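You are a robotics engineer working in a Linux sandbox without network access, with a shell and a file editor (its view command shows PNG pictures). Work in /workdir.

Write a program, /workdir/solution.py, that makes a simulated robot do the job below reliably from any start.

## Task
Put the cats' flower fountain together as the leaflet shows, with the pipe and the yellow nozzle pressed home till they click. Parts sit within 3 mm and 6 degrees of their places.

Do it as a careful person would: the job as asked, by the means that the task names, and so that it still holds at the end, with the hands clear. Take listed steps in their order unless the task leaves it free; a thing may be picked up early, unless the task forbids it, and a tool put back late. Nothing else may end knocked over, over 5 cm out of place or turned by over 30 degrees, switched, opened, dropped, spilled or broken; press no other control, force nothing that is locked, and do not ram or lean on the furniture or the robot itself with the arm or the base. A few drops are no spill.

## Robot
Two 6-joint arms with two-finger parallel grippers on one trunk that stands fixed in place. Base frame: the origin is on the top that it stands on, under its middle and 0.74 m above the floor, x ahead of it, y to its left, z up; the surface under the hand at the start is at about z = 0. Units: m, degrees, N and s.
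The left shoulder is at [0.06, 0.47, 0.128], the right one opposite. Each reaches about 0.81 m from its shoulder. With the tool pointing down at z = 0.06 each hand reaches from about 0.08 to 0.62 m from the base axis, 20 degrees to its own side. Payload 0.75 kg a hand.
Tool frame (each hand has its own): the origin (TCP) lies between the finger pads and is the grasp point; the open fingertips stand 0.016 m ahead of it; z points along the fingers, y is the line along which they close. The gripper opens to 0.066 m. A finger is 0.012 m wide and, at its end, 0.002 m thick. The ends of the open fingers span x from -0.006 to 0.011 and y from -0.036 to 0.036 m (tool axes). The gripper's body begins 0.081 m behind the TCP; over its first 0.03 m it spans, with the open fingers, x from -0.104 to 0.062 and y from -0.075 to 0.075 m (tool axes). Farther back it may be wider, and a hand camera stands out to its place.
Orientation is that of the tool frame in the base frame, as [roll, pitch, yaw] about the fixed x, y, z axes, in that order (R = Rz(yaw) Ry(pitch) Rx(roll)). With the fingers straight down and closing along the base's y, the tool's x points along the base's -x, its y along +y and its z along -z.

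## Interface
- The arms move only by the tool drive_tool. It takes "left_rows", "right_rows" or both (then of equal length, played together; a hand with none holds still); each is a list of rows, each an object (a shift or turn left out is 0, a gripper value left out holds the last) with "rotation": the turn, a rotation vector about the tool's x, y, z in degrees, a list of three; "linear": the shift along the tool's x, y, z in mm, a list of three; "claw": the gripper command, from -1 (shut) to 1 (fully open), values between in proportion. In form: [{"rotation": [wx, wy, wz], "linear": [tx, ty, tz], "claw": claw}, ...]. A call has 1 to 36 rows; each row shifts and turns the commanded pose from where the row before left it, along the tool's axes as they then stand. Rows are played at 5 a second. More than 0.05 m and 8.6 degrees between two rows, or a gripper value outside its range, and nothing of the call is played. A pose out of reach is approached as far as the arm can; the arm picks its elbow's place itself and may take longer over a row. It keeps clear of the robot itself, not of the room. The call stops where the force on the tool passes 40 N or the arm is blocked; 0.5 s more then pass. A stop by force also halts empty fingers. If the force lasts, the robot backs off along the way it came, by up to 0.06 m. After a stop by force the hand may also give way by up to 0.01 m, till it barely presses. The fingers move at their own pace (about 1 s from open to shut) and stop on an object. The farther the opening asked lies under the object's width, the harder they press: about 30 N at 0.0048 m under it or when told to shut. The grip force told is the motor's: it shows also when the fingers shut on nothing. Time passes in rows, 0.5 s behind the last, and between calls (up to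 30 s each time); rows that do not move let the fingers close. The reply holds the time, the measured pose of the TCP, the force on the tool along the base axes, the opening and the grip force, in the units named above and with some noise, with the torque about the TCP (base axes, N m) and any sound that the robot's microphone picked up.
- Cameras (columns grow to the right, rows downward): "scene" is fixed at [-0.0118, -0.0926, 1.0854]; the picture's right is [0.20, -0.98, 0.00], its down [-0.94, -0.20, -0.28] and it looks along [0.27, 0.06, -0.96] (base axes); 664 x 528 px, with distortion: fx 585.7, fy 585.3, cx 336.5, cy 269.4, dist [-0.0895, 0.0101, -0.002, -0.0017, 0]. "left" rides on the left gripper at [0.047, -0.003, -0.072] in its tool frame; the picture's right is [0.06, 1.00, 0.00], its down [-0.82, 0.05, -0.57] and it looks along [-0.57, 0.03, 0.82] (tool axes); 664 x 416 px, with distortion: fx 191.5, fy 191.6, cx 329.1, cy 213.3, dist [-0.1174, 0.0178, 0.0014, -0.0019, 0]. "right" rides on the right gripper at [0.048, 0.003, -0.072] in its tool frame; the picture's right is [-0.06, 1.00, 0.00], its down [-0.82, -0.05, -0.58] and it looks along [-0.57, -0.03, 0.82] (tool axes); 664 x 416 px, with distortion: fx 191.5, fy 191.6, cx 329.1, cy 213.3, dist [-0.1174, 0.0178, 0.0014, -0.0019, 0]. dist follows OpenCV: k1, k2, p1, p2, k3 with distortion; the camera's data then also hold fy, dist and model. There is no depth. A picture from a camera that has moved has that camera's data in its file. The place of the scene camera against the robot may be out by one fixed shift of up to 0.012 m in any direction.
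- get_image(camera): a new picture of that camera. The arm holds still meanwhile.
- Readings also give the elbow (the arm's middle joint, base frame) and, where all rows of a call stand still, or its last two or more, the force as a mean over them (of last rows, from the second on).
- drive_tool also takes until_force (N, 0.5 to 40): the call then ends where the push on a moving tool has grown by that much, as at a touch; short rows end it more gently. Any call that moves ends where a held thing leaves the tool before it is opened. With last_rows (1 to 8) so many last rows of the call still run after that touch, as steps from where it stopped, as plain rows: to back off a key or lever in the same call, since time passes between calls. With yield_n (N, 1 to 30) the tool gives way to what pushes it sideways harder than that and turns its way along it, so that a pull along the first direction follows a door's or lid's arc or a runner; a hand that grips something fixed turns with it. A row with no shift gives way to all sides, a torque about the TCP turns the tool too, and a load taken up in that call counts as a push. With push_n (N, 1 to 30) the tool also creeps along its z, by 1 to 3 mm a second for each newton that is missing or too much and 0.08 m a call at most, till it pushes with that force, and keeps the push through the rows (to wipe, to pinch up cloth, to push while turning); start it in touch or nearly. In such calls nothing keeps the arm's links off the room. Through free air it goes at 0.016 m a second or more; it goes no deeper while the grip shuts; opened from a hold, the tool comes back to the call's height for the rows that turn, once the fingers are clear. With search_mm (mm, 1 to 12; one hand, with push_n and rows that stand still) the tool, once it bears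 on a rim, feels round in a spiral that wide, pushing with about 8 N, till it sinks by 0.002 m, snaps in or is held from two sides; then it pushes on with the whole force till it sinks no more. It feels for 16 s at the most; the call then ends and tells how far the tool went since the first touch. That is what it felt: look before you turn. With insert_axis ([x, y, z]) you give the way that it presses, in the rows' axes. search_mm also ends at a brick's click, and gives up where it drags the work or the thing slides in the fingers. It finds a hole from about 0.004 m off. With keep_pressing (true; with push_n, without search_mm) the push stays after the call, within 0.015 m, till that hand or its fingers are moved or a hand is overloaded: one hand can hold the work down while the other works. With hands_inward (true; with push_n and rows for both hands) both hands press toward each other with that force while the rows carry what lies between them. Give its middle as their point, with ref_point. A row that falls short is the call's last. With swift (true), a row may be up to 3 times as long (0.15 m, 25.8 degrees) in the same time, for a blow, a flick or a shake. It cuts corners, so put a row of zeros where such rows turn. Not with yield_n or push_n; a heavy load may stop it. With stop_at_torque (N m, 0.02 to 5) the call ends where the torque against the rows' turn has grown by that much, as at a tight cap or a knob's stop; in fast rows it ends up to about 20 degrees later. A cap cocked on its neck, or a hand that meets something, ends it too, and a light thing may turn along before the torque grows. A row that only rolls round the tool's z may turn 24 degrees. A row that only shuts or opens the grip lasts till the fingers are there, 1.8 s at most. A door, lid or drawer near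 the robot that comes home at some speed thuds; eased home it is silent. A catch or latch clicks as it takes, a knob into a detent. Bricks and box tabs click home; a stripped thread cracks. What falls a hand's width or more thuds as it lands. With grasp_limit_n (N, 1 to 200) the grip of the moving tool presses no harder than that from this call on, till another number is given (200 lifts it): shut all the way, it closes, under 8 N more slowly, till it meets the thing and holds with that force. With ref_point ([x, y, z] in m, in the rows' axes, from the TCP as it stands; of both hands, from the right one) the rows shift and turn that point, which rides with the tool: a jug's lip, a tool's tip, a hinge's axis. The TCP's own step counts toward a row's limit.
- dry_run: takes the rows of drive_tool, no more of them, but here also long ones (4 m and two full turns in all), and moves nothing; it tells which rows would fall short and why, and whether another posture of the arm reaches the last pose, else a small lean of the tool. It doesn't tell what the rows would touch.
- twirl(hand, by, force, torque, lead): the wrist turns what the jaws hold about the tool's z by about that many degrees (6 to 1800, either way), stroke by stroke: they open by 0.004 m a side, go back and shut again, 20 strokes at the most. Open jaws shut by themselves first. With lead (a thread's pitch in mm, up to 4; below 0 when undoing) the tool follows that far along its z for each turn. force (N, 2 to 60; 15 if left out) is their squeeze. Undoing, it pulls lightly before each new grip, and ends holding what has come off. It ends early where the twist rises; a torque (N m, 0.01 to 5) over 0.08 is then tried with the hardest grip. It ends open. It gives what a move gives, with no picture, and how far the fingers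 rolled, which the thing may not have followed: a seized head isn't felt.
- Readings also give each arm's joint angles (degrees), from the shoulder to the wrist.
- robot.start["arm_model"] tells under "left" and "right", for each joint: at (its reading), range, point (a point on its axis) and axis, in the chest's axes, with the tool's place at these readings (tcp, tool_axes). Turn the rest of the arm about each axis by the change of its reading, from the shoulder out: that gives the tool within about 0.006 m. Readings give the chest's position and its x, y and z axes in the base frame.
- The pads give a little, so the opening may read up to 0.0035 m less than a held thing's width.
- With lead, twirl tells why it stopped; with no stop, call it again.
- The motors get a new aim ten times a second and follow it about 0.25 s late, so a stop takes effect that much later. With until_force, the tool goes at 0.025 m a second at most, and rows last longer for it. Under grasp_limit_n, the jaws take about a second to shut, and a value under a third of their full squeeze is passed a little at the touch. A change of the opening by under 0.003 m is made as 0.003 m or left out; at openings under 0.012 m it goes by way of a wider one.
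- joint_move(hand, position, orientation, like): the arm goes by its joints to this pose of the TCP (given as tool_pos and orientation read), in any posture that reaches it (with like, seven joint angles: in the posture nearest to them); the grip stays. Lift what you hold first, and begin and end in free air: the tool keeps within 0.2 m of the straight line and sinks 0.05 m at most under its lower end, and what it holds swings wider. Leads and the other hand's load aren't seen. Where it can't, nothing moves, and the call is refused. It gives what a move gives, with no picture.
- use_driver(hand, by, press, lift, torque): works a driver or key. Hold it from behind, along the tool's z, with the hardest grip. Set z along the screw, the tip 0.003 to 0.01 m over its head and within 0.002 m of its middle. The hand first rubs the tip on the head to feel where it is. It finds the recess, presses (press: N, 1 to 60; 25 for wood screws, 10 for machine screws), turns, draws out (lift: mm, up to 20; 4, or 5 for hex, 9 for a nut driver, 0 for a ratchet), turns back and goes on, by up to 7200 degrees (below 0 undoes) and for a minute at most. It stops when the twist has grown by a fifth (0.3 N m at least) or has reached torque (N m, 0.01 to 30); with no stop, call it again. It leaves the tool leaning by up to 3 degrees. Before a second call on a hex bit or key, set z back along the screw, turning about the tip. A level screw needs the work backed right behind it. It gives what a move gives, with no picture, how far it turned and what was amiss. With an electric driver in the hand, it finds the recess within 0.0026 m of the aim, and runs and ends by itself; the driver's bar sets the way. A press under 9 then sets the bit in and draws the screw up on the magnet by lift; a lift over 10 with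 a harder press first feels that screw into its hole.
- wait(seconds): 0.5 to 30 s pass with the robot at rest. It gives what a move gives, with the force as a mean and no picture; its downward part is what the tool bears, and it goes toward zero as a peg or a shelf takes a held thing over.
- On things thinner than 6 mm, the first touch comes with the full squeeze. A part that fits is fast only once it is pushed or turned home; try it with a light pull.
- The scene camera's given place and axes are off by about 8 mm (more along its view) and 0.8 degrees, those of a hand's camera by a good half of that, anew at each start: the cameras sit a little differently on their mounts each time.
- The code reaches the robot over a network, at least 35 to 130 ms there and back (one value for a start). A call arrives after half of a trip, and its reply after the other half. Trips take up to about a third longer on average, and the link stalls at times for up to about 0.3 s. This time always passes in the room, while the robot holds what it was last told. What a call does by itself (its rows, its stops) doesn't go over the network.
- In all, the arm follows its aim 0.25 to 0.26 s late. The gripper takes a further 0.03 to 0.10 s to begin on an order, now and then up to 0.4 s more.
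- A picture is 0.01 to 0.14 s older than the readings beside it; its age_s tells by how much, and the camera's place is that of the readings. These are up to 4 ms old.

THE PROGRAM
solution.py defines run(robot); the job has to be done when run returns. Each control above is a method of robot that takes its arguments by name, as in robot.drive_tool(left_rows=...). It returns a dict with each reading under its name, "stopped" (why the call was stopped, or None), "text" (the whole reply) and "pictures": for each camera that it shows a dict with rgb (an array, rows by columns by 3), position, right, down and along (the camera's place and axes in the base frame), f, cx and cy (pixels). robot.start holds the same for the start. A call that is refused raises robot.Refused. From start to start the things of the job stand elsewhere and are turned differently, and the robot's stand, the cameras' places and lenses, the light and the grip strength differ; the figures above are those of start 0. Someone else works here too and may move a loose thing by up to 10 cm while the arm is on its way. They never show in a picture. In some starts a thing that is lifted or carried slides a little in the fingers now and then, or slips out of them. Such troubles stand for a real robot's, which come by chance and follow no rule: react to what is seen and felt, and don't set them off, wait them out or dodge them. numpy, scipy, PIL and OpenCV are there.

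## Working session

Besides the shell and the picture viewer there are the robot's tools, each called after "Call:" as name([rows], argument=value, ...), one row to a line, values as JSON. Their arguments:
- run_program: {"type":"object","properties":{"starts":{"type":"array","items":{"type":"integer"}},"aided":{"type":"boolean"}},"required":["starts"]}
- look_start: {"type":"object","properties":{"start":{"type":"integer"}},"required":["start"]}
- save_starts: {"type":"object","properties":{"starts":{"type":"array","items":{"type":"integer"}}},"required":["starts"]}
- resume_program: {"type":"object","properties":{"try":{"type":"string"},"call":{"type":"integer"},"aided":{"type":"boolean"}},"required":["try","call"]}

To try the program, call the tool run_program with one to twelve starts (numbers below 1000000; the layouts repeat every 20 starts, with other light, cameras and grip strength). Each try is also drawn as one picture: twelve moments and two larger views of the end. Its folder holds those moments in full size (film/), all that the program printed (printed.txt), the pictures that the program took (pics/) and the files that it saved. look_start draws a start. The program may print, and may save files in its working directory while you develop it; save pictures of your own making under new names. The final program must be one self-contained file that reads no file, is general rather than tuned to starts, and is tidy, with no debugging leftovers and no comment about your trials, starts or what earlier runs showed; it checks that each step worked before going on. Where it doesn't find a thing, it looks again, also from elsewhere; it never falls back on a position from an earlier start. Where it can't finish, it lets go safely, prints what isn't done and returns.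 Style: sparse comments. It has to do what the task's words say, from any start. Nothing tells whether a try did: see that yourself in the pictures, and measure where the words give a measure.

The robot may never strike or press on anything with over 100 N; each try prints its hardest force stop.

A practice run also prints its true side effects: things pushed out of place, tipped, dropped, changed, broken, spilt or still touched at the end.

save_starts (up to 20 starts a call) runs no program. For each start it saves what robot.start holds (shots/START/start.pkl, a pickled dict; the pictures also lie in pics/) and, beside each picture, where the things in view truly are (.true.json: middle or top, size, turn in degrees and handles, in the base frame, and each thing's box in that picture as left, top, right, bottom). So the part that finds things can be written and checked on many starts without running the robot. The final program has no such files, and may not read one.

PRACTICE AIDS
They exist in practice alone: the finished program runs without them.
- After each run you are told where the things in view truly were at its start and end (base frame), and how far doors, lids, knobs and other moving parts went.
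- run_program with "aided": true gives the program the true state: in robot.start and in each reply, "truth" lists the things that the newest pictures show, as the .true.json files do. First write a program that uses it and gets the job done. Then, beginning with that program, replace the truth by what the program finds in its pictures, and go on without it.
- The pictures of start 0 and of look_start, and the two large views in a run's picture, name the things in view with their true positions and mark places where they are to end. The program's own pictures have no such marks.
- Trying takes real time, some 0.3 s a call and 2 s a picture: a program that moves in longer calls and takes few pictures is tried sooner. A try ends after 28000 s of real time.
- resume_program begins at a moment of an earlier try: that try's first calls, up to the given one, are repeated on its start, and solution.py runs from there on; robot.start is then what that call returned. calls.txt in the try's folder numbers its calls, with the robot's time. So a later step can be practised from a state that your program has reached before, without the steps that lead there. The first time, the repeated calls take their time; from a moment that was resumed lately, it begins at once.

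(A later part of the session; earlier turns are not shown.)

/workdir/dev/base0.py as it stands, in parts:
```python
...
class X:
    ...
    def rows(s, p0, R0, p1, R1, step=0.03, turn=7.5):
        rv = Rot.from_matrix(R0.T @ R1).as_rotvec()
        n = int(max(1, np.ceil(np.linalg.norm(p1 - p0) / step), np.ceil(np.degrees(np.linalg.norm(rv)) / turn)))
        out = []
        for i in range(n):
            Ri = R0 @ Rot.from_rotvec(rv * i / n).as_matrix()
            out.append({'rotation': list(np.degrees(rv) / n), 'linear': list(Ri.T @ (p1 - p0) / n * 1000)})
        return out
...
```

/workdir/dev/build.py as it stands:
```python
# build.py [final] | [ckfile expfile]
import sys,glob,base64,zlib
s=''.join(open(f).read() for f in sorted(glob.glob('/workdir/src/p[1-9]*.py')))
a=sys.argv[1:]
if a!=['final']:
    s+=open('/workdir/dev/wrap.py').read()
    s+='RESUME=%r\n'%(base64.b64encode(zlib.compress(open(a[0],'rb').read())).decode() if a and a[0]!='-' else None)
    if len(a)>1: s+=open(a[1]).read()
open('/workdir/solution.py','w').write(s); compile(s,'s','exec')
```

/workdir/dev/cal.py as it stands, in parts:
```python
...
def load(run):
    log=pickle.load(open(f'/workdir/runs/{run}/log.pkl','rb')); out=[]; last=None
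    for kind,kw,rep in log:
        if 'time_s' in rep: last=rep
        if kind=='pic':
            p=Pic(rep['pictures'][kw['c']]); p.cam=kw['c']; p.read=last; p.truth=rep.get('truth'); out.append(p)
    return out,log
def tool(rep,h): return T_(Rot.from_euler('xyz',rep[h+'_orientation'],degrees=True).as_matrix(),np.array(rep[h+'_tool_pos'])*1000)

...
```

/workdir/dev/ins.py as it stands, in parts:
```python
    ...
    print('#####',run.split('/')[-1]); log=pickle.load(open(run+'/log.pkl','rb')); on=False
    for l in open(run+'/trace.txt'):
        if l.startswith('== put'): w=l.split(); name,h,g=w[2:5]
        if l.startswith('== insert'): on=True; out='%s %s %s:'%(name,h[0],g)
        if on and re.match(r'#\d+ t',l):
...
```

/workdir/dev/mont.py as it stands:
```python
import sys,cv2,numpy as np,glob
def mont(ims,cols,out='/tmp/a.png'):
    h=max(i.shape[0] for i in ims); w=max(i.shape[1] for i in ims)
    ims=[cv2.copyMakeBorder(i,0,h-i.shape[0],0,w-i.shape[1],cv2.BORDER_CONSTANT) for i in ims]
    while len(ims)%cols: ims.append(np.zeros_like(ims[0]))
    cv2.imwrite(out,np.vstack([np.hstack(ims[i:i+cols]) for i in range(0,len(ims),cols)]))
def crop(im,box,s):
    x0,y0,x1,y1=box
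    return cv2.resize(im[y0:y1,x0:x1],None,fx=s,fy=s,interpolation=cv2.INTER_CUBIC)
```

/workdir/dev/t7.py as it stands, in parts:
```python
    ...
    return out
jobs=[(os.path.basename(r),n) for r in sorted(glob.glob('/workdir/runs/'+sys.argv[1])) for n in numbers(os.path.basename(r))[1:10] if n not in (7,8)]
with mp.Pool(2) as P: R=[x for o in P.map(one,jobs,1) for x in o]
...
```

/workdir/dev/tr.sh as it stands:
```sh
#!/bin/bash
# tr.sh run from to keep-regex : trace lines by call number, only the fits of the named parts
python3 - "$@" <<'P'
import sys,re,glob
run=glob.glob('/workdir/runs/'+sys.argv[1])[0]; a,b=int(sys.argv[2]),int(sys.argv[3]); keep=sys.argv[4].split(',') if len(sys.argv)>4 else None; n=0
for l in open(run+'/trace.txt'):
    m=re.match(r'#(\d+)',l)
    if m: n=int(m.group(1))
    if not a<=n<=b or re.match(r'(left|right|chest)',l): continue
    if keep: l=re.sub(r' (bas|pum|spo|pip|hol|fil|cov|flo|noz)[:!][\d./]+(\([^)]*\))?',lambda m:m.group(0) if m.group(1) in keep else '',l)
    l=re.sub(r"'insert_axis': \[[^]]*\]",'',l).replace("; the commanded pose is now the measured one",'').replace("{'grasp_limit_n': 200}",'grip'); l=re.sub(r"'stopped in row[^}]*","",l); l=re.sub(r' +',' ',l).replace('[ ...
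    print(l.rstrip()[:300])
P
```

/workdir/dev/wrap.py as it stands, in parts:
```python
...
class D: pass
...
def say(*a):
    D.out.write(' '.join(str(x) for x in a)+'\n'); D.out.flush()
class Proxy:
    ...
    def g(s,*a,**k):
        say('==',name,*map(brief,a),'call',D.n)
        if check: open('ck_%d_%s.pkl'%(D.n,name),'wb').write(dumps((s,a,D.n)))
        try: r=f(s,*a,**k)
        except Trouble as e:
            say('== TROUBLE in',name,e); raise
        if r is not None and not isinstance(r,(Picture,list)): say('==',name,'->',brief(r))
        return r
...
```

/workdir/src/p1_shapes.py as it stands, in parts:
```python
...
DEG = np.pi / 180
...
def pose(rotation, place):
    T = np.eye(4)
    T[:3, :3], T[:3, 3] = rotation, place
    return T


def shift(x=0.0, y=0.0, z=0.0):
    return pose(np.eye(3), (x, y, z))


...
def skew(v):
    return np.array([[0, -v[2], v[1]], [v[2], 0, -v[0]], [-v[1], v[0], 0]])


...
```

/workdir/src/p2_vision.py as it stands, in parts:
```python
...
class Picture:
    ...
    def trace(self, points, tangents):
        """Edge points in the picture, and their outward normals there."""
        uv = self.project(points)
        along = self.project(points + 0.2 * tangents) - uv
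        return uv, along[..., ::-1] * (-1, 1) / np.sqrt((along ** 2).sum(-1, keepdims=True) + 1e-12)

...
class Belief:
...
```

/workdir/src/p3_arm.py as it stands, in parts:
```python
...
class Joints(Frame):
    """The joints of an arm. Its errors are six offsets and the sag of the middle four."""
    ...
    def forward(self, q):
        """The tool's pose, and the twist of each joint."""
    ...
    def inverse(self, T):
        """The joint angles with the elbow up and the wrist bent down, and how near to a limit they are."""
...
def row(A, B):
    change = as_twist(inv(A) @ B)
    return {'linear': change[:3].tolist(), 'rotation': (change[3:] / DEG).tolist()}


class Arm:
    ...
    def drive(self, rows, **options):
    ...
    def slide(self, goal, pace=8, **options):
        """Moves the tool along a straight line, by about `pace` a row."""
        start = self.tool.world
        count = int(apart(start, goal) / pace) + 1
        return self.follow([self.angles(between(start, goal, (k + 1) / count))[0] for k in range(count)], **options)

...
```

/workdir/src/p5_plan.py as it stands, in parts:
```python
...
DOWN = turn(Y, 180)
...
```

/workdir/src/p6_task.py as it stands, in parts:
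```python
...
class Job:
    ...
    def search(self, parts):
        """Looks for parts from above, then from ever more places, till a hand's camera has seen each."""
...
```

Call:
run_program(starts=[100,101,106,107,110,111], aided=true)

```text
start 100: the program ran to its end; ended at 929 s after 554 calls; force stops 0; side effects: none; picture: runs/011_start100/film.png
truly, at the start (base frame, m): fountain basin middle [0.378, -0.045, 0.043], turned 136.0 degrees; fountain pump middle [0.248, 0.338, 0.026], turned -88.0 degrees; intake sponge middle [0.25, 0.271, 0.02], turned -88.0 degrees; filter holder middle [0.392, -0.378, 0.019], turned -96.0 degrees; carbon filter middle [0.268, -0.295, 0.017], turned -6.0 degrees; carbon filter middle [0.253, -0.431, 0.017], turned -6.0 degrees; fountain cover middle [0.383, 0.279, 0.019], turned -88.0 degrees; fountain flower middle [0.26, 0.144, 0.014], turned -88.0 degrees; riser pipe middle [0.252, 0.211, 0.054], turned -88.0 degrees; yellow nozzle middle [0.36, 0.138, 0.014], turned -88.0 degrees; flower fountain tray middle [0.336, 0.249, 0.013], turned -88.0 degrees; flower fountain leaflet middle [0.623, -0.028, 0.133], turned -90.0 degrees; flower fountain tray middle [0.348, -0.373, 0.008], turned -96.0 degrees
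truly, at the end (base frame, m): fountain basin middle [0.378, -0.045, 0.043], turned 136.0 degrees; filter holder middle [0.378, -0.044, 0.068], turned -44.0 degrees; carbon filter middle [0.338, -0.005, 0.07], turned -44.0 degrees; fountain cover middle [0.378, -0.044, 0.093], turned -44.0 degrees; fountain flower middle [0.377, -0.044, 0.116], turned -163.0 degrees; yellow nozzle middle [0.378, -0.045, 0.136], turned -45.0 degrees; flower fountain tray middle [0.348, -0.373, 0.008], turned -96.0 degrees; green shorts middle [0.365, 0.562, 0.036], its own corners (two of the hem, then the upper outer ends) [[0.404, 0.61, 0.005], [0.294, 0.59, 0.005], [0.277, 0.613, 0.03], [0.407, 0.653, 0.009]], the middle of its top edge [0.279, 0.57, 0.049], 19% lying open; clothes basket middle [0.355, 0.56, 0.043], turned -90.0 degrees; flower fountain tray middle [0.336, 0.249, 0.013], turned -88.0 degrees
calls 554 t 929.3 cpu 130

start 101: the program ran to its end; ended at 1167 s after 663 calls; force stops 0; side effects: none; picture: runs/011_start101/film.png
truly, at the start (base frame, m): fountain basin middle [0.28, -0.03, 0.043], turned -154.0 degrees; fountain pump middle [0.259, 0.356, 0.026], turned -90.0 degrees; intake sponge middle [0.259, 0.289, 0.02], turned -90.0 degrees; filter holder middle [0.391, -0.375, 0.019], turned -83.0 degrees; carbon filter middle [0.25, -0.325, 0.017], turned 7.0 degrees; carbon filter middle [0.268, -0.46, 0.017], turned 7.0 degrees; fountain cover middle [0.392, 0.292, 0.019], turned -90.0 degrees; fountain flower middle [0.263, 0.162, 0.014], turned -90.0 degrees; riser pipe middle [0.258, 0.229, 0.054], turned -90.0 degrees; yellow nozzle middle [0.363, 0.152, 0.014], turned -90.0 degrees; flower fountain tray middle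 [0.344, 0.264, 0.013], turned -90.0 degrees; flower fountain leaflet middle [0.614, 0.025, 0.133], turned -93.0 degrees; green shorts middle [0.365, 0.562, 0.036], its own corners (two of the hem, then the upper outer ends) [[0.404, 0.61, 0.005], [0.294, 0.59, 0.005], [0.277, 0.613, 0.03], [0.407, 0.653, 0.009]], the middle of its top edge [0.279, 0.57, 0.049], 19% lying open; clothes basket middle [0.355, 0.56, 0.043], turned -90.0 degrees; flower fountain tray middle [0.346, -0.381, 0.008], turned -83.0 degrees
truly, at the end (base frame, m): fountain basin middle [0.28, -0.03, 0.043], turned -154.0 degrees; filter holder middle [0.28, -0.03, 0.068], turned 27.0 degrees; carbon filter middle [0.23, -0.056, 0.07], turned 27.0 degrees; fountain cover middle [0.279, -0.029, 0.093], turned -154.0 degrees; fountain flower middle [0.28, -0.029, 0.116], turned -94.0 degrees; yellow nozzle middle [0.28, -0.03, 0.135], turned -85.0 degrees; flower fountain tray middle [0.346, -0.381, 0.008], turned -83.0 degrees; green shorts middle [0.365, 0.562, 0.036], its own corners (two of the hem, then the upper outer ends) [[0.404, 0.61, 0.005], [0.294, 0.59, 0.005], [0.277, 0.613, 0.03], [0.407, 0.653, 0.009]], the middle of its top edge [0.279, 0.57, 0.049], 19% lying open; clothes basket middle [0.355, 0.56, 0.043], turned -90.0 degrees; flower fountain tray middle [0.344, 0.264, 0.013], turned -90.0 degrees
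holder: the holder does not go in
calls 663 t 1167.1 cpu 149

start 106: the program ran to its end; ended at 883 s after 527 calls; force stops 0; side effects: none; picture: runs/011_start106/film.png
truly, at the start (base frame, m): fountain basin middle [0.288, 0.061, 0.043], turned -99.0 degrees; fountain pump middle [0.265, 0.463, 0.026], turned -91.0 degrees; intake sponge middle [0.263, 0.396, 0.02], turned -91.0 degrees; filter holder middle [0.396, -0.271, 0.019], turned -86.0 degrees; carbon filter middle [0.258, -0.212, 0.017], turned 4.0 degrees; carbon filter middle [0.267, -0.348, 0.017], turned 4.0 degrees; fountain cover middle [0.396, 0.396, 0.019], turned -91.0 degrees; fountain flower middle [0.265, 0.269, 0.014], turned -91.0 degrees; riser pipe middle [0.262, 0.336, 0.054], turned -91.0 degrees; yellow nozzle middle [0.365, 0.257, 0.014], turned -91.0 degrees; flower fountain tray middle [0.347, 0.369, 0.013], turned -91.0 degrees; flower fountain tray middle [0.351, -0.274, 0.008], turned -86.0 degrees; green shorts middle [0.364, 0.662, 0.036], its own corners (two of the hem, then the upper outer ends) [[0.404, 0.71, 0.005], [0.294, 0.691, 0.005], [0.277, 0.713, 0.03], [0.407, 0.753, 0.009]], the middle of its top edge [0.279, 0.67, 0.049], 19% lying open; clothes basket middle [0.355, 0.66, 0.043], turned -90.0 degrees
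truly, at the end (base frame, m): fountain basin middle [0.288, 0.061, 0.043], turned -99.0 degrees; filter holder middle [0.289, 0.062, 0.068], turned -99.0 degrees; carbon filter middle [0.281, 0.007, 0.07], turned 81.0 degrees; carbon filter middle [0.297, 0.118, 0.07], turned -99.0 degrees; fountain cover middle [0.288, 0.062, 0.093], turned -99.0 degrees; fountain flower middle [0.289, 0.061, 0.116], turned -38.0 degrees; yellow nozzle middle [0.289, 0.061, 0.135], turned -85.0 degrees; flower fountain tray middle [0.347, 0.369, 0.013], turned -91.0 degrees; flower fountain tray middle [0.351, -0.274, 0.008], turned -86.0 degrees; green shorts middle [0.364, 0.662, 0.036], its own corners (two of the hem, then the upper outer ends) [[0.404, 0.71, 0.005], [0.294, 0.691, 0.005], [0.277, 0.713, 0.03], [0.407, 0.753, 0.009]], the middle of its top edge [0.279, 0.67, 0.049], 19% lying open; clothes basket middle [0.355, 0.66, 0.043], turned -90.0 degrees
cover: the cover has slipped out of the fingers
calls 527 t 882.6 cpu 140

start 107: the program ran to its end; ended at 757 s after 449 calls; force stops 0; side effects: none; picture: runs/011_start107/film.png
truly, at the start (base frame, m): fountain basin middle [0.331, 0.057, 0.043], turned -98.0 degrees; fountain pump middle [0.226, 0.439, 0.026], turned -91.0 degrees; intake sponge middle [0.224, 0.372, 0.02], turned -91.0 degrees; filter holder middle [0.35, -0.269, 0.019], turned -87.0 degrees; carbon filter middle [0.214, -0.208, 0.017], turned 3.0 degrees; carbon filter middle [0.221, -0.344, 0.017], turned 3.0 degrees; fountain cover middle [0.357, 0.372, 0.019], turned -91.0 degrees; fountain flower middle [0.227, 0.245, 0.014], turned -91.0 degrees; riser pipe middle [0.223, 0.312, 0.054], turned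 -91.0 degrees; yellow nozzle middle [0.326, 0.233, 0.014], turned -91.0 degrees; flower fountain tray middle [0.306, -0.271, 0.008], turned -87.0 degrees; flower fountain tray middle [0.309, 0.345, 0.013], turned -91.0 degrees
truly, at the end (base frame, m): fountain basin middle [0.331, 0.057, 0.043], turned -98.0 degrees; filter holder middle [0.332, 0.058, 0.068], turned -99.0 degrees; carbon filter middle [0.324, 0.002, 0.07], turned 81.0 degrees; carbon filter middle [0.34, 0.113, 0.07], turned -99.0 degrees; fountain cover middle [0.332, 0.056, 0.093], turned -98.0 degrees; fountain flower middle [0.332, 0.057, 0.116], turned -38.0 degrees; yellow nozzle middle [0.331, 0.057, 0.135], turned -75.0 degrees; flower fountain tray middle [0.309, 0.345, 0.013], turned -91.0 degrees; flower fountain tray middle [0.306, -0.271, 0.008], turned -87.0 degrees; green shorts middle [0.314, 0.662, 0.036], its own corners (two of the hem, then the upper outer ends) [[0.354, 0.71, 0.005], [0.244, 0.691, 0.005], [0.227, 0.713, 0.03], [0.357, 0.753, 0.009]], the middle of its top edge [0.229, 0.67, 0.049], 19% lying open; clothes basket middle [0.305, 0.66, 0.043], turned -90.0 degrees
calls 449 t 757.3 cpu 119

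start 110: the program ran to its end; ended at 863 s after 523 calls; force stops 0; side effects: none; picture: runs/011_start110/film.png
truly, at the start (base frame, m): fountain basin middle [0.304, -0.022, 0.043], turned 84.0 degrees; fountain pump middle [0.27, 0.357, 0.026], turned -90.0 degrees; intake sponge middle [0.27, 0.29, 0.02], turned -90.0 degrees; filter holder middle [0.402, -0.316, 0.019], turned -86.0 degrees; carbon filter middle [0.265, -0.257, 0.017], turned 4.0 degrees; carbon filter middle [0.274, -0.392, 0.017], turned 4.0 degrees; fountain cover middle [0.403, 0.293, 0.019], turned -90.0 degrees; fountain flower middle [0.275, 0.163, 0.014], turned -90.0 degrees; riser pipe middle [0.27, 0.23, 0.054], turned -90.0 degrees; yellow nozzle middle [0.375, 0.153, 0.014], turned -90.0 degrees; flower fountain tray middle [0.355, 0.265, 0.013], turned -90.0 degrees; flower fountain leaflet middle [0.625, -0.04, 0.133], turned -90.0 degrees; green shorts middle [0.365, 0.562, 0.036], its own corners (two of the hem, then the upper outer ends) [[0.404, 0.61, 0.005], [0.294, 0.59, 0.005], [0.277, 0.613, 0.03], [0.407, 0.653, 0.009]], the middle of its top edge [0.279, 0.57, 0.049], 19% lying open; clothes basket middle [0.355, 0.56, 0.043], turned -90.0 degrees; flower fountain tray middle [0.357, -0.319, 0.008], turned -86.0 degrees
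truly, at the end (base frame, m): fountain basin middle [0.304, -0.022, 0.043], turned 84.0 degrees; filter holder middle [0.305, -0.022, 0.068], turned -96.0 degrees; carbon filter middle [0.298, -0.077, 0.07], turned 84.0 degrees; carbon filter middle [0.311, 0.034, 0.07], turned -96.0 degrees; fountain cover middle [0.304, -0.022, 0.093], turned -96.0 degrees; fountain flower middle [0.304, -0.021, 0.116], turned -35.0 degrees; yellow nozzle middle [0.304, -0.021, 0.135], turned -66.0 degrees; green shorts middle [0.365, 0.562, 0.036], its own corners (two of the hem, then the upper outer ends) [[0.404, 0.61, 0.005], [0.294, 0.59, 0.005], [0.277, 0.613, 0.03], [0.407, 0.653, 0.009]], the middle of its top edge [0.279, 0.57, 0.049], 19% lying open; clothes basket middle [0.355, 0.56, 0.043], turned -90.0 degrees; flower fountain tray middle [0.357, -0.319, 0.008], turned -86.0 degrees; flower fountain tray middle [0.355, 0.265, 0.013], turned -90.0 degrees
calls 523 t 863.3 cpu 133

start 111: the program ran to its end; ended at 2027 s after 1008 calls; force stops 0; side effects: none; picture: runs/011_start111/film.png
truly, at the start (base frame, m): fountain basin middle [0.378, -0.119, 0.043], turned 95.0 degrees; fountain pump middle [0.247, 0.298, 0.026], turned -85.0 degrees; intake sponge middle [0.253, 0.231, 0.02], turned -85.0 degrees; filter holder middle [0.397, -0.392, 0.019], turned -90.0 degrees; carbon filter middle [0.264, -0.325, 0.017], turned 0.0 degrees; carbon filter middle [0.265, -0.461, 0.017], turned 0.0 degrees; fountain cover middle [0.385, 0.247, 0.019], turned -85.0 degrees; fountain flower middle [0.27, 0.105, 0.014], turned -85.0 degrees; riser pipe middle [0.259, 0.172, 0.054], turned -85.0 degrees; yellow nozzle middle [0.371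, 0.105, 0.014], turned -85.0 degrees; flower fountain tray middle [0.34, 0.215, 0.013], turned -85.0 degrees; flower fountain leaflet middle [0.614, -0.139, 0.133], turned -90.0 degrees; flower fountain tray middle [0.352, -0.393, 0.008], turned -90.0 degrees; green shorts middle [0.364, 0.512, 0.036], its own corners (two of the hem, then the upper outer ends) [[0.404, 0.56, 0.005], [0.294, 0.541, 0.005], [0.277, 0.563, 0.03], [0.407, 0.603, 0.009]], the middle of its top edge [0.279, 0.52, 0.049], 19% lying open; clothes basket middle [0.355, 0.51, 0.043], turned -90.0 degrees
truly, at the end (base frame, m): fountain basin middle [0.378, -0.119, 0.043], turned 95.0 degrees; filter holder middle [0.378, -0.118, 0.068], turned -84.0 degrees; carbon filter middle [0.377, -0.181, 0.076], turned 94.0 degrees; carbon filter middle [0.265, -0.461, 0.017], turned 0.0 degrees; fountain cover middle [0.385, 0.247, 0.019], turned -84.0 degrees; fountain flower middle [0.27, 0.105, 0.014], turned -84.0 degrees; riser pipe middle [0.377, -0.119, 0.085], turned -149.0 degrees; yellow nozzle middle [0.371, 0.105, 0.014], turned -84.0 degrees; green shorts middle [0.364, 0.512, 0.036], its own corners (two of the hem, then the upper outer ends) [[0.404, 0.56, 0.005], [0.294, 0.541, 0.005], [0.277, 0.563, 0.03], [0.407, 0.603, 0.009]], the middle of its top edge [0.279, 0.52, 0.049], 19% lying open; clothes basket middle [0.355, 0.51, 0.043], turned -90.0 degrees; flower fountain tray middle [0.352, -0.393, 0.008], turned -90.0 degrees; flower fountain tray middle [0.34, 0.214, 0.013], turned -84.0 degrees
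pump: the pump is not where it was
filter: the right arm was stopped: stopped in row 20 (right hand): the held thing left the tool; the commanded pose is now the measured one
filter: the filter has slipped out of the fingers
filter: not found: filter
filter: not found: filter
filter: not found: filter
filter: not found: filter
filter: not found: filter
filter: no hand can take the filter to its place
Traceback (most recent call last):
  File "solution.py", line 1624, in run
    else: _run(r)
          ~~~~^^^
  File "solution.py", line 1514, in run
    Job(robot).work()
    ~~~~~~~~~~~~~~~^^
  File "solution.py", line 1509, in work
    self.install(part)
    ~~~~~~~~~~~~^^^^^^
  File "solution.py", line 1504, in install
    raise Trouble(f'the {part.name} would not go into its place')
<run_path>.Trouble: the filter would not go into its place

calls 1008 t 2027.0 cpu 247
```

```bash
cd /workdir/dev && cat > sum.py <<'EOF'
# sum.py 'glob': one block per run: attempts per part, troubles, final truth errors
import sys,re,glob,pickle,numpy as np
NAMES={'fountain basin':'basin','fountain pump':'pump','intake sponge':'sponge','filter holder':'holder','carbon filter':'filter','fountain cover':'cover','fountain flower':'flower','riser pipe':'pipe','yellow nozzle':'nozzle'}
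for run in sorted(glob.glob('/workdir/runs/'+sys.argv[1])):
    out=run.split('start')[-1]+':'; n=0; F=0
    for l in open(run+'/trace.txt'):
        m=re.match(r'#(\d+)',l)
        if m: n=int(m.group(1))
        w=l.split()
        if l.startswith('== advance'): out+=' |%s@%s'%(w[2][:3],w[-1])
        elif l.startswith('== plan ->') and 'fetching' in locals() and fetching: out+=' '+re.sub(r'\[(.).*?,g(\(.*?\)).*',r'\1\2',w[3]); fetching=False
        elif l.startswith('== fetch') and 'call' in l: fetching=True
        elif l.startswith('== insert') and 'call' in l: out+=' i'
        elif l.startswith('   miss'): out+='.'
        elif l.startswith('== set_down') and 'call' in l: out+=' DOWN'
        elif l.startswith('== search') and 'call' in l and n>40: out+=' SEARCH%d'%n
        elif l.startswith('== seated -> False'): out+=' UNSEATED%d'%n
        elif l.startswith('== TROUBLE in advance'): out+=' T%d<%s>'%(n,' '.join(w[4:])[-34:])
        elif l.startswith('Traceback'): out+=' CRASH'
        elif m and ' t' in l[:8]:
            if ' feel ' in l: out+=' feel'
            if 'HEARD' in l: out+=' %s(%s)'%(l.split('HEARD ')[1].strip(),re.search(r'F \[.*?(-?[\d.]+)\]',l).group(1))
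            if 'stopped' in l: out+=' STOP%d'%n
    print(out,'end',n)
EOF
python3 sum.py '011_*'
```

```text
100: |pum@27 l(24,180,20)...... i |->@True |spo@63 l(24,0,10).... i.... i. i |->@True |pip@117 l(38,330,30)...... i snap(18.9) |->@True |hol@169 r(21,105,10)...... i...... i... i...... i |->@True |fil@288 r(19,270,10)...... i |->@True |fil@324 r(19,270,10).... i |->@True |cov@359 l(22,345,30)...... i. i.... i |->@True |flo@459 r(15,240,38).... i |->@True |noz@505 l(12,120,30)...... i snap(15.0) |->@True end 554
101: |pum@31 l(24,0,0)... i |->@True |spo@65 l(24,0,10)..... i..... i |->@True |pip@111 l(38,90,10)...... i snap(20.6) |->@True |hol@161 r(21,45,0).. i...... i... i..... i.. i...... i..... i... i...... i..... i T320<the holder does not go in> |hol@320...... i...... i. i...... i...... i... i.. i.... i...... i.. i |->@True |fil@446 r(19,180,-10)... i |->@True |fil@483 r(19,180,0). i |->@True |cov@516 l(22,75,10)..... i |->@True |flo@568 l(15,0,10)...... i |->@True |noz@615 l(12,75,10)...... i snap(20.5) |->@True end 663
106: |pum@30 l(24,90,0)...... i |->@True |spo@67 l(24,0,0).. i |->@True |pip@101 l(38,225,0)... i snap(20.8) |->@True |hol@147 r(21,165,20)... i.. i...... i...... i |->@True |fil@257 r(19,180,10). i |->@True |fil@289 r(19,180,0) DOWN |->@False |fil@312 l(19,180,0).... i |->@True |cov@347 l(22,75,0) STOP364 T368<ver has slipped out of the fingers> |cov@368 SEARCH368 l(22,75,0).... i |->@True |flo@425 l(15,0,0)... i..... i |->@True |noz@483 l(12,60,0).. i snap(19.9) |->@True end 527
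107: |pum@28 l(24,90,0)...... i |->@True |spo@65 l(24,0,10). i |->@True |pip@97 l(38,105,0)... i snap(23.4) |->@True |hol@143 r(21,165,30).... i |->@True |fil@201 r(19,180,10).. i |->@True |fil@235 r(19,180,0) DOWN |->@False |fil@260 l(19,180,0)... i |->@True |cov@294 l(22,45,0).. i.... i |->@True |flo@358 l(15,60,0).. i |->@True |noz@402 l(12,90,0)..... i snap(20.6) |->@True end 449
110: |pum@25 l(24,90,-10)... i... i... i..... i |->@True |spo@90 l(24,0,0)... i |->@True |pip@124 l(38,105,10)... i snap(17.4) |->@True |hol@169 r(21,120,0)... i..... i...... i.. i...... i |->@True |fil@305 r(19,180,0)... i |->@True |fil@343 r(19,270,38)...... i |->@True |cov@378 l(22,45,10).. i |->@True |flo@430 l(15,60,10)... i |->@True |noz@475 l(12,150,10)..... i snap(20.9) |->@True end 523
111: |pum@25 l(24,0,0) DOWN |->@False |pum@48 r(24,0,0) T55<the pump is not where it was> |pum@55 SEARCH55 r(24,180,0)...... i..... i feel STOP101... i.... i... i feel STOP128 |->@True |spo@134 l(24,0,0) DOWN |->@False |spo@158 r(24,180,0)... i |->@True |pip@195 r(38,225,38)... i..... i feel STOP231 snap(18.4) |->@True |hol@248 r(21,120,0)... i |->@True |fil@303 r(19,180,0) STOP319 T319<anded pose is now the measured one> |fil@319 SEARCH319 T434<not found: filter> |fil@434 SEARCH434 T550<not found: filter> |fil@550 SEARCH550 T666<not found: filter> |fil@666 SEARCH666 T782<not found: filter> |fil@782 SEARCH782 T898<not found: filter> |fil@898 SEARCH898 T1008<d can take the filter to its place> CRASH end 1008
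```

```bash
cd /workdir/dev && ./tr.sh '011_start100' 198 262 hol,pip | grep -v "^== align" | cut -c1-150 | head -90
```

```text
#198 t350.4 r 8 [376.4 -43.7 163.6] F [9.4 14.6 1.3] w25.8
 miss [-0.9 -1.0 -2.8]
#199 t352.6 r 8 [376.8 -42.3 167.7] F [2.2 2.2 2.4] w25.8
 miss [-0.3 0.5 1.4]
#200 t354.7 r 8 [376.6 -42.0 169.7] F [0.6 1.0 2.5] w25.8
 miss [-0.6 0.8 3.4]
#201 t356.9 r 8 [378.9 -42.9 164.8] F [1.7 3.6 2.9] w25.8
 miss [1.7 -0.3 -1.5]
== insert holder right [right,left] 0 call 201
#202 t358.5 r 5 [374.2 -41.9 157.9] F [11.0 13.9 1.4] w25.8
#203 t360.1 r 5 [377.4 -41.8 157.6] F [2.4 5.1 -1.4] w25.8
#204 t361.8 r 6 [375.9 -43.3 148.2] F [8.9 10.5 1.7] w25.8
#205 t363.2 r 4 [376.2 -43.2 147.3] F [0.9 1.9 3.0] w25.8
#206 t365.2 r 7 [376.0 -43.3 140.5] F [1.7 3.9 2.9] w25.8
#207 t367.2 r 7 [375.9 -43.6 133.8] F [2.2 3.9 2.0] w25.8
#208 t369.0 r 6 [376.0 -43.5 128.3] F [-0.8 -3.1 0.1] w25.8
#209 t371.0 r 7 [375.7 -43.7 122.5] F [2.2 3.1 1.5] w25.8
#210 t372.4 r 4 [376.5 -43.3 121.7] F [-9.3 -10.8 -3.9] w25.8
#211 RIGHT pip!0.49/31/1.4(14.2 -4.7 -0.3 y0.0 t0/0) hol:0.89/86/0.6(13.1 -4.7 1.6 y-0.5 t0/0)
#212 LEFT hol:0.69/129/1.9*0.54(10.8 -1.6 5.4 y-0.9 t2/0)
#213 t375.9 r 9 [375.9 -43.2 117.8] F [8.8 11.2 3.5] w25.8
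#214 t378.3 r 9 [376.1 -44.1 113.9] F [1.1 4.0 6.7] w25.8
#215 RIGHT pip!0.50/37/0.7(14.2 -3.7 -0.3 y0.0 t0/1) hol:0.90/77/1.8*0.54(13.1 -3.9 0.6 y-1.1 t3/3)
#216 LEFT hol:0.76/113/1.1*0.61(11.4 -5.3 4.1 y-0.5 t2/3)
== insert -> False
#217 t384.8 r 20 [375.6 -44.0 164.2] F [-0.8 -1.1 -6.7] w25.8
#218 RIGHT hol:0.87/94/3.3(12.3 -5.6 1.2 y-0.5 t4/4)
#219 LEFT hol:0.86/151/2.3(12.6 -5.1 1.0 y-0.4 t4/4)
#220 t387.5 r 8 [375.2 -45.0 161.1] F [4.9 6.3 2.3] w25.8
 miss [-1.5 -1.7 -5.2]
#221 t389.7 r 8 [375.3 -43.9 168.0] F [-0.2 0.3 0.6] w25.8
 miss [-1.1 -0.3 1.7]
#222 t391.9 r 8 [376.7 -42.5 170.7] F [0.2 2.1 2.5] w25.8
 miss [0.1 1.1 4.4]
#223 t394.1 r 8 [378.7 -44.4 164.2] F [2.5 4.0 2.8] w25.8
 miss [2.2 -1.0 -2.0]
#224 t396.2 r 8 [376.0 -42.7 166.5] F [2.0 3.4 2.2] w25.8
 miss [-0.7 0.8 0.2]
#225 t398.4 r 8 [376.7 -44.6 165.7] F [2.8 4.7 1.7] w25.8
 miss [0.1 -1.3 -0.6]
== insert holder right [right,left] 1 call 225
#226 t400.0 r 5 [377.2 -43.1 163.2] F [1.1 1.9 2.4] w25.8
#227 t401.6 r 5 [376.8 -42.9 160.8] F [1.4 3.1 3.5] w25.8
#228 t403.3 r 6 [376.4 -42.5 158.2] F [-0.9 -1.3 2.1] w25.8
#229 t405.5 r 8 [376.0 -43.1 151.3] F [2.7 4.2 1.8] w25.8
#230 t407.5 r 7 [376.3 -42.7 148.1] F [0.8 3.1 2.2] w25.8
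== insert -> False
#231 t410.1 r 10 [376.2 -42.8 169.8] F [1.7 1.8 -6.5] w25.8
#232 RIGHT hol:0.85/94/0.1(12.5 -5.3 1.5 y-0.8 t0/0)
#233 LEFT hol:0.90/149/1.6(12.7 -4.9 1.4 y-0.7 t0/0)
#234 t412.8 r 8 [378.2 -42.5 170.3] F [1.3 1.2 2.3] w25.8
 miss [0.4 1.2 3.9]
#235 t415.0 r 8 [376.5 -44.2 163.1] F [-3.3 -4.5 -0.9] w25.8
 miss [-1.3 -0.8 -3.3]
#236 t417.1 r 8 [378.4 -43.5 166.1] F [0.0 0.4 1.4] w25.8
 miss [0.6 0.2 -0.3]
== insert holder right [right,left] 2 call 236
#237 t418.7 r 5 [376.1 -43.1 162.6] F [-1.6 -3.3 0.0] w25.8
#238 t420.3 r 5 [377.3 -42.3 160.3] F [1.5 2.2 1.9] w25.8
#239 t421.9 r 5 [377.1 -42.5 157.7] F [1.6 2.9 1.7] w25.8
#240 t423.9 r 7 [377.2 -42.6 153.0] F [1.0 1.9 2.5] w25.8
#241 t426.0 r 8 [377.6 -42.2 146.7] F [1.0 2.7 3.1] w25.8
#242 t428.2 r 8 [377.8 -42.1 141.8] F [0.1 0.8 3.6] w25.8
#243 t430.6 r 9 [378.1 -42.3 134.7] F [1.2 3.1 2.3] w25.8
#244 t432.8 r 8 [378.2 -43.3 128.7] F [0.5 -0.6 0.9] w25.8
#245 t435.0 r 8 [378.3 -42.8 123.5] F [1.1 1.9 3.1] w25.8
#246 t436.5 r 5 [378.4 -43.0 121.6] F [2.0 1.4 3.6] w25.8
#247 RIGHT pip!0.48/33/3.1(12.2 -4.7 -0.3 y0.0 t0/0) hol:0.87/83/0.7(12.8 -4.5 1.2 y-1.3 t0/0)
#248 LEFT hol:0.92/128/1.3(12.8 -4.2 1.0 y-1.3 t0/0)
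#249 t439.2 r 7 [377.8 -42.6 117.5] F [1.3 2.3 2.7] w25.8
#250 t441.4 r 8 [377.6 -43.0 112.5] F [1.0 2.8 3.6] w25.8
#251 t443.8 r 9 [377.7 -42.8 106.7] F [0.3 0.8 2.8] w25.8
#252 RIGHT pip:0.52/43/3.0(12.4 -4.7 0.3 y0.0 t0/0) hol:0.90/74/0.7(13.6 -4.5 1.3 y-0.4 t1/1)
#253 LEFT hol:0.95/88/1.9(13.5 -4.7 1.2 y-0.5 t0/1)
== insert -> False
#254 t449.9 r 24 [377.4 -43.0 169.1] F [-0.9 -2.1 -5.8] w25.8
#255 RIGHT hol:0.87/93/0.2(12.8 -5.1 0.9 y-0.6 t0/0)
#256 LEFT hol:0.90/148/2.0(13.0 -4.7 0.7 y-0.5 t0/0)
#257 t452.6 r 8 [376.8 -44.9 166.9] F [1.7 1.1 1.4] w25.8
 miss [1.2 -1.6 0.2]
#258 t454.8 r 8 [373.3 -43.0 165.0] F [-0.4 1.4 0.6] w25.8
 miss [-2.4 0.4 -1.7]
#259 t457.0 r 8 [376.9 -43.9 168.7] F [1.5 3.4 2.5] w25.8
 miss [1.4 -0.5 2.0]
#260 t459.2 r 8 [375.0 -42.0 168.7] F [0.5 2.8 2.9] w25.8
 miss [-0.6 1.6 2.0]
#261 t461.3 r 8 [376.2 -43.7 167.9] F [1.5 2.9 2.8] w25.8
 miss [0.6 -0.3 1.2]
#262 t463.5 r 8 [374.2 -43.1 165.9] F [1.0 3.5 3.2] w25.8
 miss [-1.5 0.3 -0.8]
```

```bash
cd /workdir && cat > dev/x_fric.py <<'EOF'
def raw(arm,aims,still=0):
    before=arm.joints.forward(arm.aim)[0]; rows=[]
    for q in aims:
        after=arm.joints.forward(q)[0]; rows.append(row(before,after)); before=after; arm.aim=q
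    return arm.drive(rows+[{}]*still)
def resumed(job,part,arm,*a):
    arm.slide(shift(z=30)@arm.tool.world,6); q0=arm.joints.q.copy(); T0=arm.joints.forward(q0)[0]; b=arm.bias.copy(); R={}
    say('q0',q0/DEG,'bias',b/DEG*10)
    def rec(k,ref): R.setdefault(k,[]).append(np.r_[D.t,(arm.aim-q0)/DEG,(arm.joints.q-q0)/DEG,(arm.joints.forward(arm.joints.q)[0]-arm.joints.forward(ref)[0])[:3,3]])
    sg=np.array([1,1,-1,1,1,1])
    for x in list(np.arange(0,1.3,.1))+list(np.arange(1.2,-1.3,-.1))+list(np.arange(-1.2,1.3,.1)):
        raw(arm,[q0+b+sg*x*DEG]); rec('ramp',q0)
    rs=np.random.default_rng(1)
    for name,amp,hold,n in (('d1',1.6,1,16),('d2',1.4,2,10),('d3',2.2,1,24)):
        for k in range(7):
            tq=q0+rs.uniform(-.4,.4,6)*DEG
            raw(arm,[tq+b+sg*arm.PLAY*(amp*(1-j/n))*(-1)**j for j in range(n) for _ in range(hold)]+[tq+b],1); rec(name,tq)
    for name,n in (('s1',4),('s2',14)):
        for k in range(6):
            tq=q0+rs.uniform(-.2,.2,6)*DEG
            raw(arm,[tq+b-sg*(arm.PLAY+.5*DEG)]*3+[tq+b+sg*(arm.PLAY*min(1,j/3)-.5*DEG*(1-j/n)) for j in range(1,n+1)],2); rec(name,tq)
    pickle.dump(R,open('R.pkl','wb'))
EOF
python3 dev/build.py runs/011_start100/ck_201_insert.pkl dev/x_fric.py; sed -n '200,203p' runs/011_start100/calls.txt | cut -c1-120
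```

```text
200 354.7 s drive_tool
201 356.9 s drive_tool
202 358.5 s drive_tool
203 360.1 s drive_tool
```

Call:
resume_program(try="011_start100", call=201, aided=true)

```text
start 100: the program ran to its end; ended at 554 s after 97 calls; force stops 0; side effects: bloom holder is still touched; picture: runs/012_start100/film.png
truly, at the start (base frame, m): fountain basin middle [0.378, -0.045, 0.043], turned 136.0 degrees; fountain pump middle [0.248, 0.338, 0.026], turned -88.0 degrees; intake sponge middle [0.25, 0.271, 0.02], turned -88.0 degrees; filter holder middle [0.392, -0.378, 0.019], turned -96.0 degrees; carbon filter middle [0.268, -0.295, 0.017], turned -6.0 degrees; carbon filter middle [0.253, -0.431, 0.017], turned -6.0 degrees; fountain cover middle [0.383, 0.279, 0.019], turned -88.0 degrees; fountain flower middle [0.26, 0.144, 0.014], turned -88.0 degrees; riser pipe middle [0.252, 0.211, 0.054], turned -88.0 degrees; yellow nozzle middle [0.36, 0.138, 0.014], turned -88.0 degrees; flower fountain tray middle [0.336, 0.249, 0.013], turned -88.0 degrees; flower fountain leaflet middle [0.623, -0.028, 0.133], turned -90.0 degrees; flower fountain tray middle [0.348, -0.373, 0.008], turned -96.0 degrees
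truly, at the end (base frame, m): fountain basin middle [0.378, -0.045, 0.043], turned 136.0 degrees; fountain pump middle [0.372, -0.039, 0.027], turned 136.0 degrees; intake sponge middle [0.344, -0.013, 0.021], turned -43.0 degrees; filter holder middle [0.374, -0.043, 0.177], turned -44.0 degrees; carbon filter middle [0.268, -0.295, 0.017], turned -6.0 degrees; carbon filter middle [0.253, -0.431, 0.017], turned -6.0 degrees; fountain cover middle [0.383, 0.279, 0.019], turned -88.0 degrees; fountain flower middle [0.26, 0.144, 0.014], turned -88.0 degrees; riser pipe middle [0.378, -0.045, 0.085], turned 26.0 degrees; yellow nozzle middle [0.361, 0.138, 0.014], turned -88.0 degrees; flower fountain leaflet middle [0.623, -0.028, 0.133], turned -90.0 degrees; flower fountain tray middle [0.336, 0.249, 0.013], turned -88.0 degrees; flower fountain tray middle [0.348, -0.373, 0.008], turned -96.0 degrees
calls 298 t 553.7 cpu 1
```

```bash
cd /workdir/runs/012_start100 && head -3 trace.txt | cut -c1-200; python3 - <<'EOF'
import pickle,numpy as np
np.set_printoptions(precision=2,suppress=True,linewidth=200,floatmode='fixed',sign=' ')
R={k:np.array(v) for k,v in pickle.load(open('R.pkl','rb')).items()}
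r=R['ramp']
for j in (0,1,2,4):
    print('q%d'%j,' '.join('%d'%round(100*v) for v in (r[:,1+j]-r[:,7+j])))
print('q1pos',' '.join('%d'%round(100*v) for v in r[:,8]))
for k in R:
    if k!='ramp': print(k,'mean',R[k][:,13:].mean(0),'sd',R[k][:,13:].std(0),'aim-q sd',(R[k][:,1:7]-R[k][:,7:13]).std(0),'dt %.1f'%np.diff(R[k][:,0]).mean())
EOF
```

```text
#202 t359.1 r 8  [378.1 -43.4 194.6] F [-7.1 -9.7 -6.7] w25.8  
q0 [52.4 29.4 54.7  2.3 85.9 -5.1] bias [ 1.3 -0.4 -5.8 -0.6  1.5  2.1]
#203 t360.0 r 1  [377.8 -43.7 194.6] F [-1.3 -0.8 -3.0] w25.8  
q0 12 20 27 14 12 9 7 13 22 8 4 12 8 7 -4 -15 -24 -36 -30 -28 -23 -30 -37 -24 -36 -15 -26 -30 -25 -17 -18 -10 -19 -28 -29 -17 -20 -27 -30 -18 -10 0 11 15 21 6 2 13 16 18 -1 1 5 1 14 22 21 31 16 8 -9 -1 11
q1 -2 7 9 26 33 41 50 45 52 53 55 22 23 25 13 5 -10 -9 -16 -34 -42 -57 -64 -64 -76 -87 -91 -106 -111 -115 -119 -125 -120 -128 -98 -114 -113 -117 -107 -96 -86 -70 -48 -41 -26 -19 -12 5 11 29 32 46 48 59 41 44 51 50 50 60 62 29 43
q2 -60 -68 -36 -53 -62 -70 -78 -74 -78 -73 -89 -45 -35 -41 -29 -22 -4 -28 -24 -2 6 -31 -28 -31 -17 -4 -6 18 23 11 4 8 18 27 -12 10 2 8 10 -8 -16 -69 -97 -103 -61 -59 -63 -84 -85 -107 -91 -69 -68 -84 -75 -69 -78 -73 -88 -96 -107 -44 -57
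q4 5 34 -31 1 13 3 11 -20 -14 -10 6 -16 4 7 -2 -11 -15 18 12 -4 -13 40 34 16 6 -6 -8 -47 -38 -12 0 -7 -18 -29 0 -15 -9 -15 -16 17 5 33 58 56 -25 -23 -16 36 10 33 25 -1 6 20 -6 -4 8 3 20 27 28 -46 -27
q1pos -2 -1 7 0 4 5 6 21 24 33 41 84 93 91 93 92 96 85 82 90 89 93 90 80 82 84 77 83 77 71 65 62 46 44 4 10 -1 -7 -17 -18 -18 -24 -36 -33 -38 -34 -32 -39 -34 -43 -36 -39 -32 -33 -5 2 5 16 27 26 34 77 73
d1 mean [-1.63  1.64 -3.29] sd [ 0.31  0.69  1.90] aim-q sd [ 0.06  0.16  0.31  0.03  0.21  0.10] dt 4.2
d2 mean [-1.28  1.10 -0.99] sd [ 0.67  0.88  1.60] aim-q sd [ 0.11  0.21  0.27  0.09  0.19  0.15] dt 5.0
d3 mean [-1.80  0.76 -1.52] sd [ 0.83  0.65  2.20] aim-q sd [ 0.07  0.22  0.34  0.10  0.19  0.17] dt 5.8
s1 mean [-2.14  0.44  1.13] sd [ 0.36  0.50  1.46] aim-q sd [ 0.08  0.15  0.39  0.11  0.37  0.15] dt 2.4
s2 mean [-4.68  1.67  0.27] sd [ 1.16  0.45  1.97] aim-q sd [ 0.11  0.16  0.51  0.09  0.33  0.07] dt 4.4
```

```bash
cd /workdir/runs/012_start100 && python3 - <<'EOF'
import pickle,numpy as np
np.set_printoptions(precision=2,suppress=True,linewidth=200,floatmode='fixed',sign=' ')
R={k:np.array(v) for k,v in pickle.load(open('R.pkl','rb')).items()}; L=pickle.load(open('log.pkl','rb'))
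J=np.array([l[2]['right_joint angles'] for l in L[1:64]])[:,[0,1,3,4,5,6]]; r=R['ramp']
print('ik-joint reading sd',(r[:,7:13]-(J-J[0])).std(0))
for j in (0,1,2,4): print('J%d'%j,' '.join('%d'%round(10*v) for v in (J[:,j]-J[0,j])))
print('z',' '.join('%.1f'%v for v in r[:,15]))
print(L[5][2]['text'][:900])
EOF
```

```text
ik-joint reading sd [ 0.04  0.05  0.07  0.04  0.06  0.04]
J0 0 1 1 3 4 6 7 8 8 10 11 11 13 13 13 13 13 13 12 11 9 9 9 6 6 3 3 2 1 0 -1 -3 -4 -4 -4 -7 -7 -7 -7 -8 -8 -8 -7 -7 -6 -4 -3 -2 -2 -1 2 2 3 4 4 4 6 6 8 10 12 13 13
J1 0 0 0 0 0 0 0 2 2 2 3 8 8 8 8 8 8 8 8 8 8 8 8 8 8 8 8 7 7 7 6 6 5 4 0 0 -1 -1 -2 -2 -3 -4 -4 -4 -4 -4 -4 -4 -4 -4 -4 -4 -4 -4 -1 0 0 1 2 2 3 7 7
J2 0 0 -2 -3 -3 -3 -3 -5 -5 -5 -6 -12 -13 -13 -12 -12 -13 -11 -11 -11 -11 -6 -5 -5 -5 -5 -4 -4 -4 -3 -1 -1 -1 0 5 5 6 6 6 7 7 12 12 12 7 6 6 6 6 5 4 0 0 0 -2 -4 -4 -4 -4 -5 -5 -11 -12
J4 0 -2 4 2 2 4 4 9 9 8 8 12 10 10 10 10 9 6 6 6 6 -1 -1 1 0 0 0 2 0 -2 -6 -5 -5 -5 -10 -10 -10 -11 -11 -13 -12 -14 -14 -13 -4 -4 -4 -7 -4 -4 -3 1 0 0 4 5 5 5 5 6 7 15 15
z 0.0 0.1 1.4 1.7 1.5 1.3 1.4 0.6 0.7 0.7 -0.4 -1.4 -1.1 -1.2 -1.3 -1.3 -1.2 -1.9 -2.0 -2.0 -2.0 -4.8 -4.9 -4.8 -4.8 -4.8 -4.9 -4.7 -4.4 -4.9 -5.2 -5.2 -3.8 -3.7 -2.6 -2.5 -2.4 -2.1 -1.1 -1.3 -1.3 -3.2 -3.0 -3.1 -0.1 0.2 0.3 0.6 0.5 0.7 1.4 3.4 3.3 3.1 1.5 1.7 1.5 1.3 -0.0 0.2 -0.7 -0.8 -0.6
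time_s: 363.1
left_tool_pos: [0.2678, 0.0471, 0.2713]
left_orientation: [173.1, 41.0, 132.3]
left_force: [0.2, 2.6, -1.5]
left_wrist_torque: [-0.03, 0.04, -0.03]
left_width: 0.0258
left_grasp_force: 0.0
left_joint angles: [73.4, -0.3, 0.0, 91.7, -28.0, 56.5, 37.1]
left_elbow: [0.077, 0.4151, 0.428]
right_tool_pos: [0.3745, -0.0412, 0.1961]
right_orientation: [178.4, 10.1, -122.6]
right_force: [2.0, 0.2, -0.2]
right_wrist_torque: [-0.12, 0.05, 0.12]
right_width: 0.0258
right_grasp_force: 32.9
right_joint angles: [52.8, 29.4, 0.0, 54.4, 2.4, 86.3, -4.7]
right_elbow: [0.18, -0.311, 0.3602]
right joints allow a turn about the tool's z of: [180.0, -170.0]
chest position: [-0.0001, -0.0001, 0.128]
chest axes: [[1.0, 0.0, 0.0], [0.0, 1.0, 0.0], [0.0, 0.0, 1.0]]
```

```bash
cd /workdir/dev && export OMP_NUM_THREADS=1 && cat > c12.py <<'EOF'
from lib import *
run='/workdir/runs/012_start100'
R={k:np.array(v) for k,v in pickle.load(open(run+'/R.pkl','rb')).items()}; L=pickle.load(open(run+'/log.pkl','rb'))
st=pickle.load(open('../shots/0/start.pkl','rb')); j=Joints(Belief(),st,'right'); r=np.vstack(list(R.values())); A=[]
for l,x in zip(L[1:],r):
    rep=l[2]; T=pose(Rotation.from_euler('xyz',rep['right_orientation'],degrees=True).as_matrix(),np.array(rep['right_tool_pos'])*1000); q=j.inverse(T)[0]
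    T,tw=j.forward(q); F=np.array(rep.get('right_mean force',rep['right_force'])); M=np.array(rep['right_wrist_torque'])*1000
    tau=-(F@(tw[:3]+skew(T[:3,3]).T@tw[3:])+M@tw[3:]); lag=tau/Arm.STIFFNESS/DEG
    A.append(np.r_[lag,x[7:13]+lag-x[1:7]])
A=np.array(A)
for k in (0,1,2,4):
    print('lag%d'%k,' '.join('%d'%round(100*v) for v in A[:63,k])); print(' dev',' '.join('%d'%round(100*v) for v in A[:63,6+k]))
print(np.corrcoef(A[:63,6:].T)); 
for k in (1,2,4): print('dither dev',' '.join('%d'%round(100*v) for v in A[63:,6+k]),'\n    lag',' '.join('%d'%round(100*v) for v in A[63:,k]))
EOF
python3 c12.py
```

```text
lag0 -8 8 -2 10 15 3 13 4 4 8 1 0 9 7 8 -3 -9 -5 -4 -4 -16 -7 4 -3 5 -8 9 -13 -8 5 -6 -3 0 -1 6 -16 -4 2 -1 -11 2 -4 5 5 8 4 16 -2 -7 0 -2 8 1 5 -2 11 3 1 10 -5 12 -4 -2
 dev -20 -12 -29 -4 3 -6 6 -8 -17 0 -2 -12 1 0 12 12 15 30 26 24 8 23 41 21 41 7 35 17 17 22 13 7 19 27 35 1 17 29 30 7 11 -5 -5 -10 -13 -2 13 -14 -23 -18 -2 7 -3 4 -16 -12 -18 -30 -5 -12 21 -4 -13
lag1 -36 -31 -53 -14 -7 -34 -42 -50 -63 -30 -60 -65 -10 -3 -12 -17 13 15 12 7 14 -3 12 -22 20 19 18 -33 -12 -5 -5 11 -14 -4 11 -4 -16 3 12 12 1 18 -26 -29 -58 -37 -49 -1 -70 -52 -59 -14 -3 -27 -58 -48 -50 -35 -56 -19 -58 -60 -34
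 dev -34 -38 -62 -40 -40 -75 -93 -95 -115 -83 -114 -88 -33 -28 -25 -21 23 24 29 40 56 54 76 42 96 106 109 73 99 110 114 137 106 124 109 110 97 119 119 108 86 88 22 12 -33 -18 -38 -6 -81 -82 -91 -59 -51 -86 -99 -93 -102 -86 -106 -79 -120 -89 -77
lag2 -25 -31 -89 -13 1 -45 -58 -90 -89 -61 -95 -99 -14 -9 -19 -16 34 37 29 28 35 45 66 -4 72 73 70 4 30 58 68 64 62 58 80 61 36 72 80 81 50 85 22 5 -64 -36 -48 13 -86 -67 -78 -30 -3 -40 -95 -81 -83 -63 -86 -42 -99 -96 -59
 dev 35 37 -54 40 63 25 20 -16 -11 12 -6 -54 21 32 11 6 37 65 53 30 29 76 94 28 89 77 76 -15 7 47 63 56 43 30 92 51 34 64 70 90 66 154 119 108 -3 23 14 97 -2 40 13 39 65 44 -20 -12 -5 10 2 54 9 -53 -2
lag4 -58 -99 -415 -50 17 -186 -241 -429 -382 -313 -432 -441 -70 -53 -92 -51 176 190 148 170 194 301 386 48 400 404 396 131 224 390 449 382 442 389 476 405 284 447 468 479 321 479 220 124 -229 -121 -170 82 -338 -272 -323 -157 -15 -179 -432 -373 -388 -296 -385 -213 -461 -442 -286
 dev -63 -134 -385 -52 4 -190 -252 -408 -368 -303 -437 -424 -74 -60 -90 -40 191 172 137 174 207 261 353 32 393 410 403 178 261 402 449 389 460 417 475 420 293 461 484 462 316 446 162 68 -204 -98 -154 46 -348 -305 -349 -157 -22 -199 -427 -369 -396 -299 -405 -240 -490 -396 -260
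[[ 1.00  0.68  0.41 -0.33  0.69 -0.13]
 [ 0.68  1.00  0.61 -0.37  0.98 -0.32]
 [ 0.41  0.61  1.00 -0.39  0.72 -0.05]
 [-0.33 -0.37 -0.39  1.00 -0.45 -0.09]
 [ 0.69  0.98  0.72 -0.45  1.00 -0.26]
 [-0.13 -0.32 -0.05 -0.09 -0.26  1.00]]
dither dev 4 17 14 82 -2 12 29 4 54 27 -57 -19 -47 21 -22 26 -69 -31 4 -64 -28 -122 -141 -139 -116 -114 -158 -137 -111 -143 -159 -140 -189 
    lag -40 -36 -17 16 -25 -51 -1 -38 20 14 -55 3 -44 25 -55 9 -53 -29 -1 -63 13 -42 -51 -54 -59 -56 -59 -46 -12 -13 -37 -29 -53
dither dev 42 82 -4 97 67 -26 103 37 112 74 52 119 52 109 56 61 31 112 147 70 128 142 30 44 -3 0 82 64 120 187 167 249 164 
    lag -25 -1 -3 62 -1 -35 27 -15 65 37 -59 27 -38 60 -24 42 -67 -11 49 -63 30 -48 -83 -90 -89 -90 -91 -78 -26 -28 -66 -26 -90
dither dev -55 65 51 339 65 -39 143 4 308 197 -240 99 -132 288 -9 227 -276 -22 260 -237 91 -276 -400 -440 -376 -403 -452 -418 -194 -263 -413 -232 -505 
    lag -40 97 23 345 66 -66 167 12 349 195 -210 157 -101 304 11 236 -266 20 322 -206 144 -184 -389 -409 -396 -408 -398 -370 -140 -148 -315 -90 -408
```

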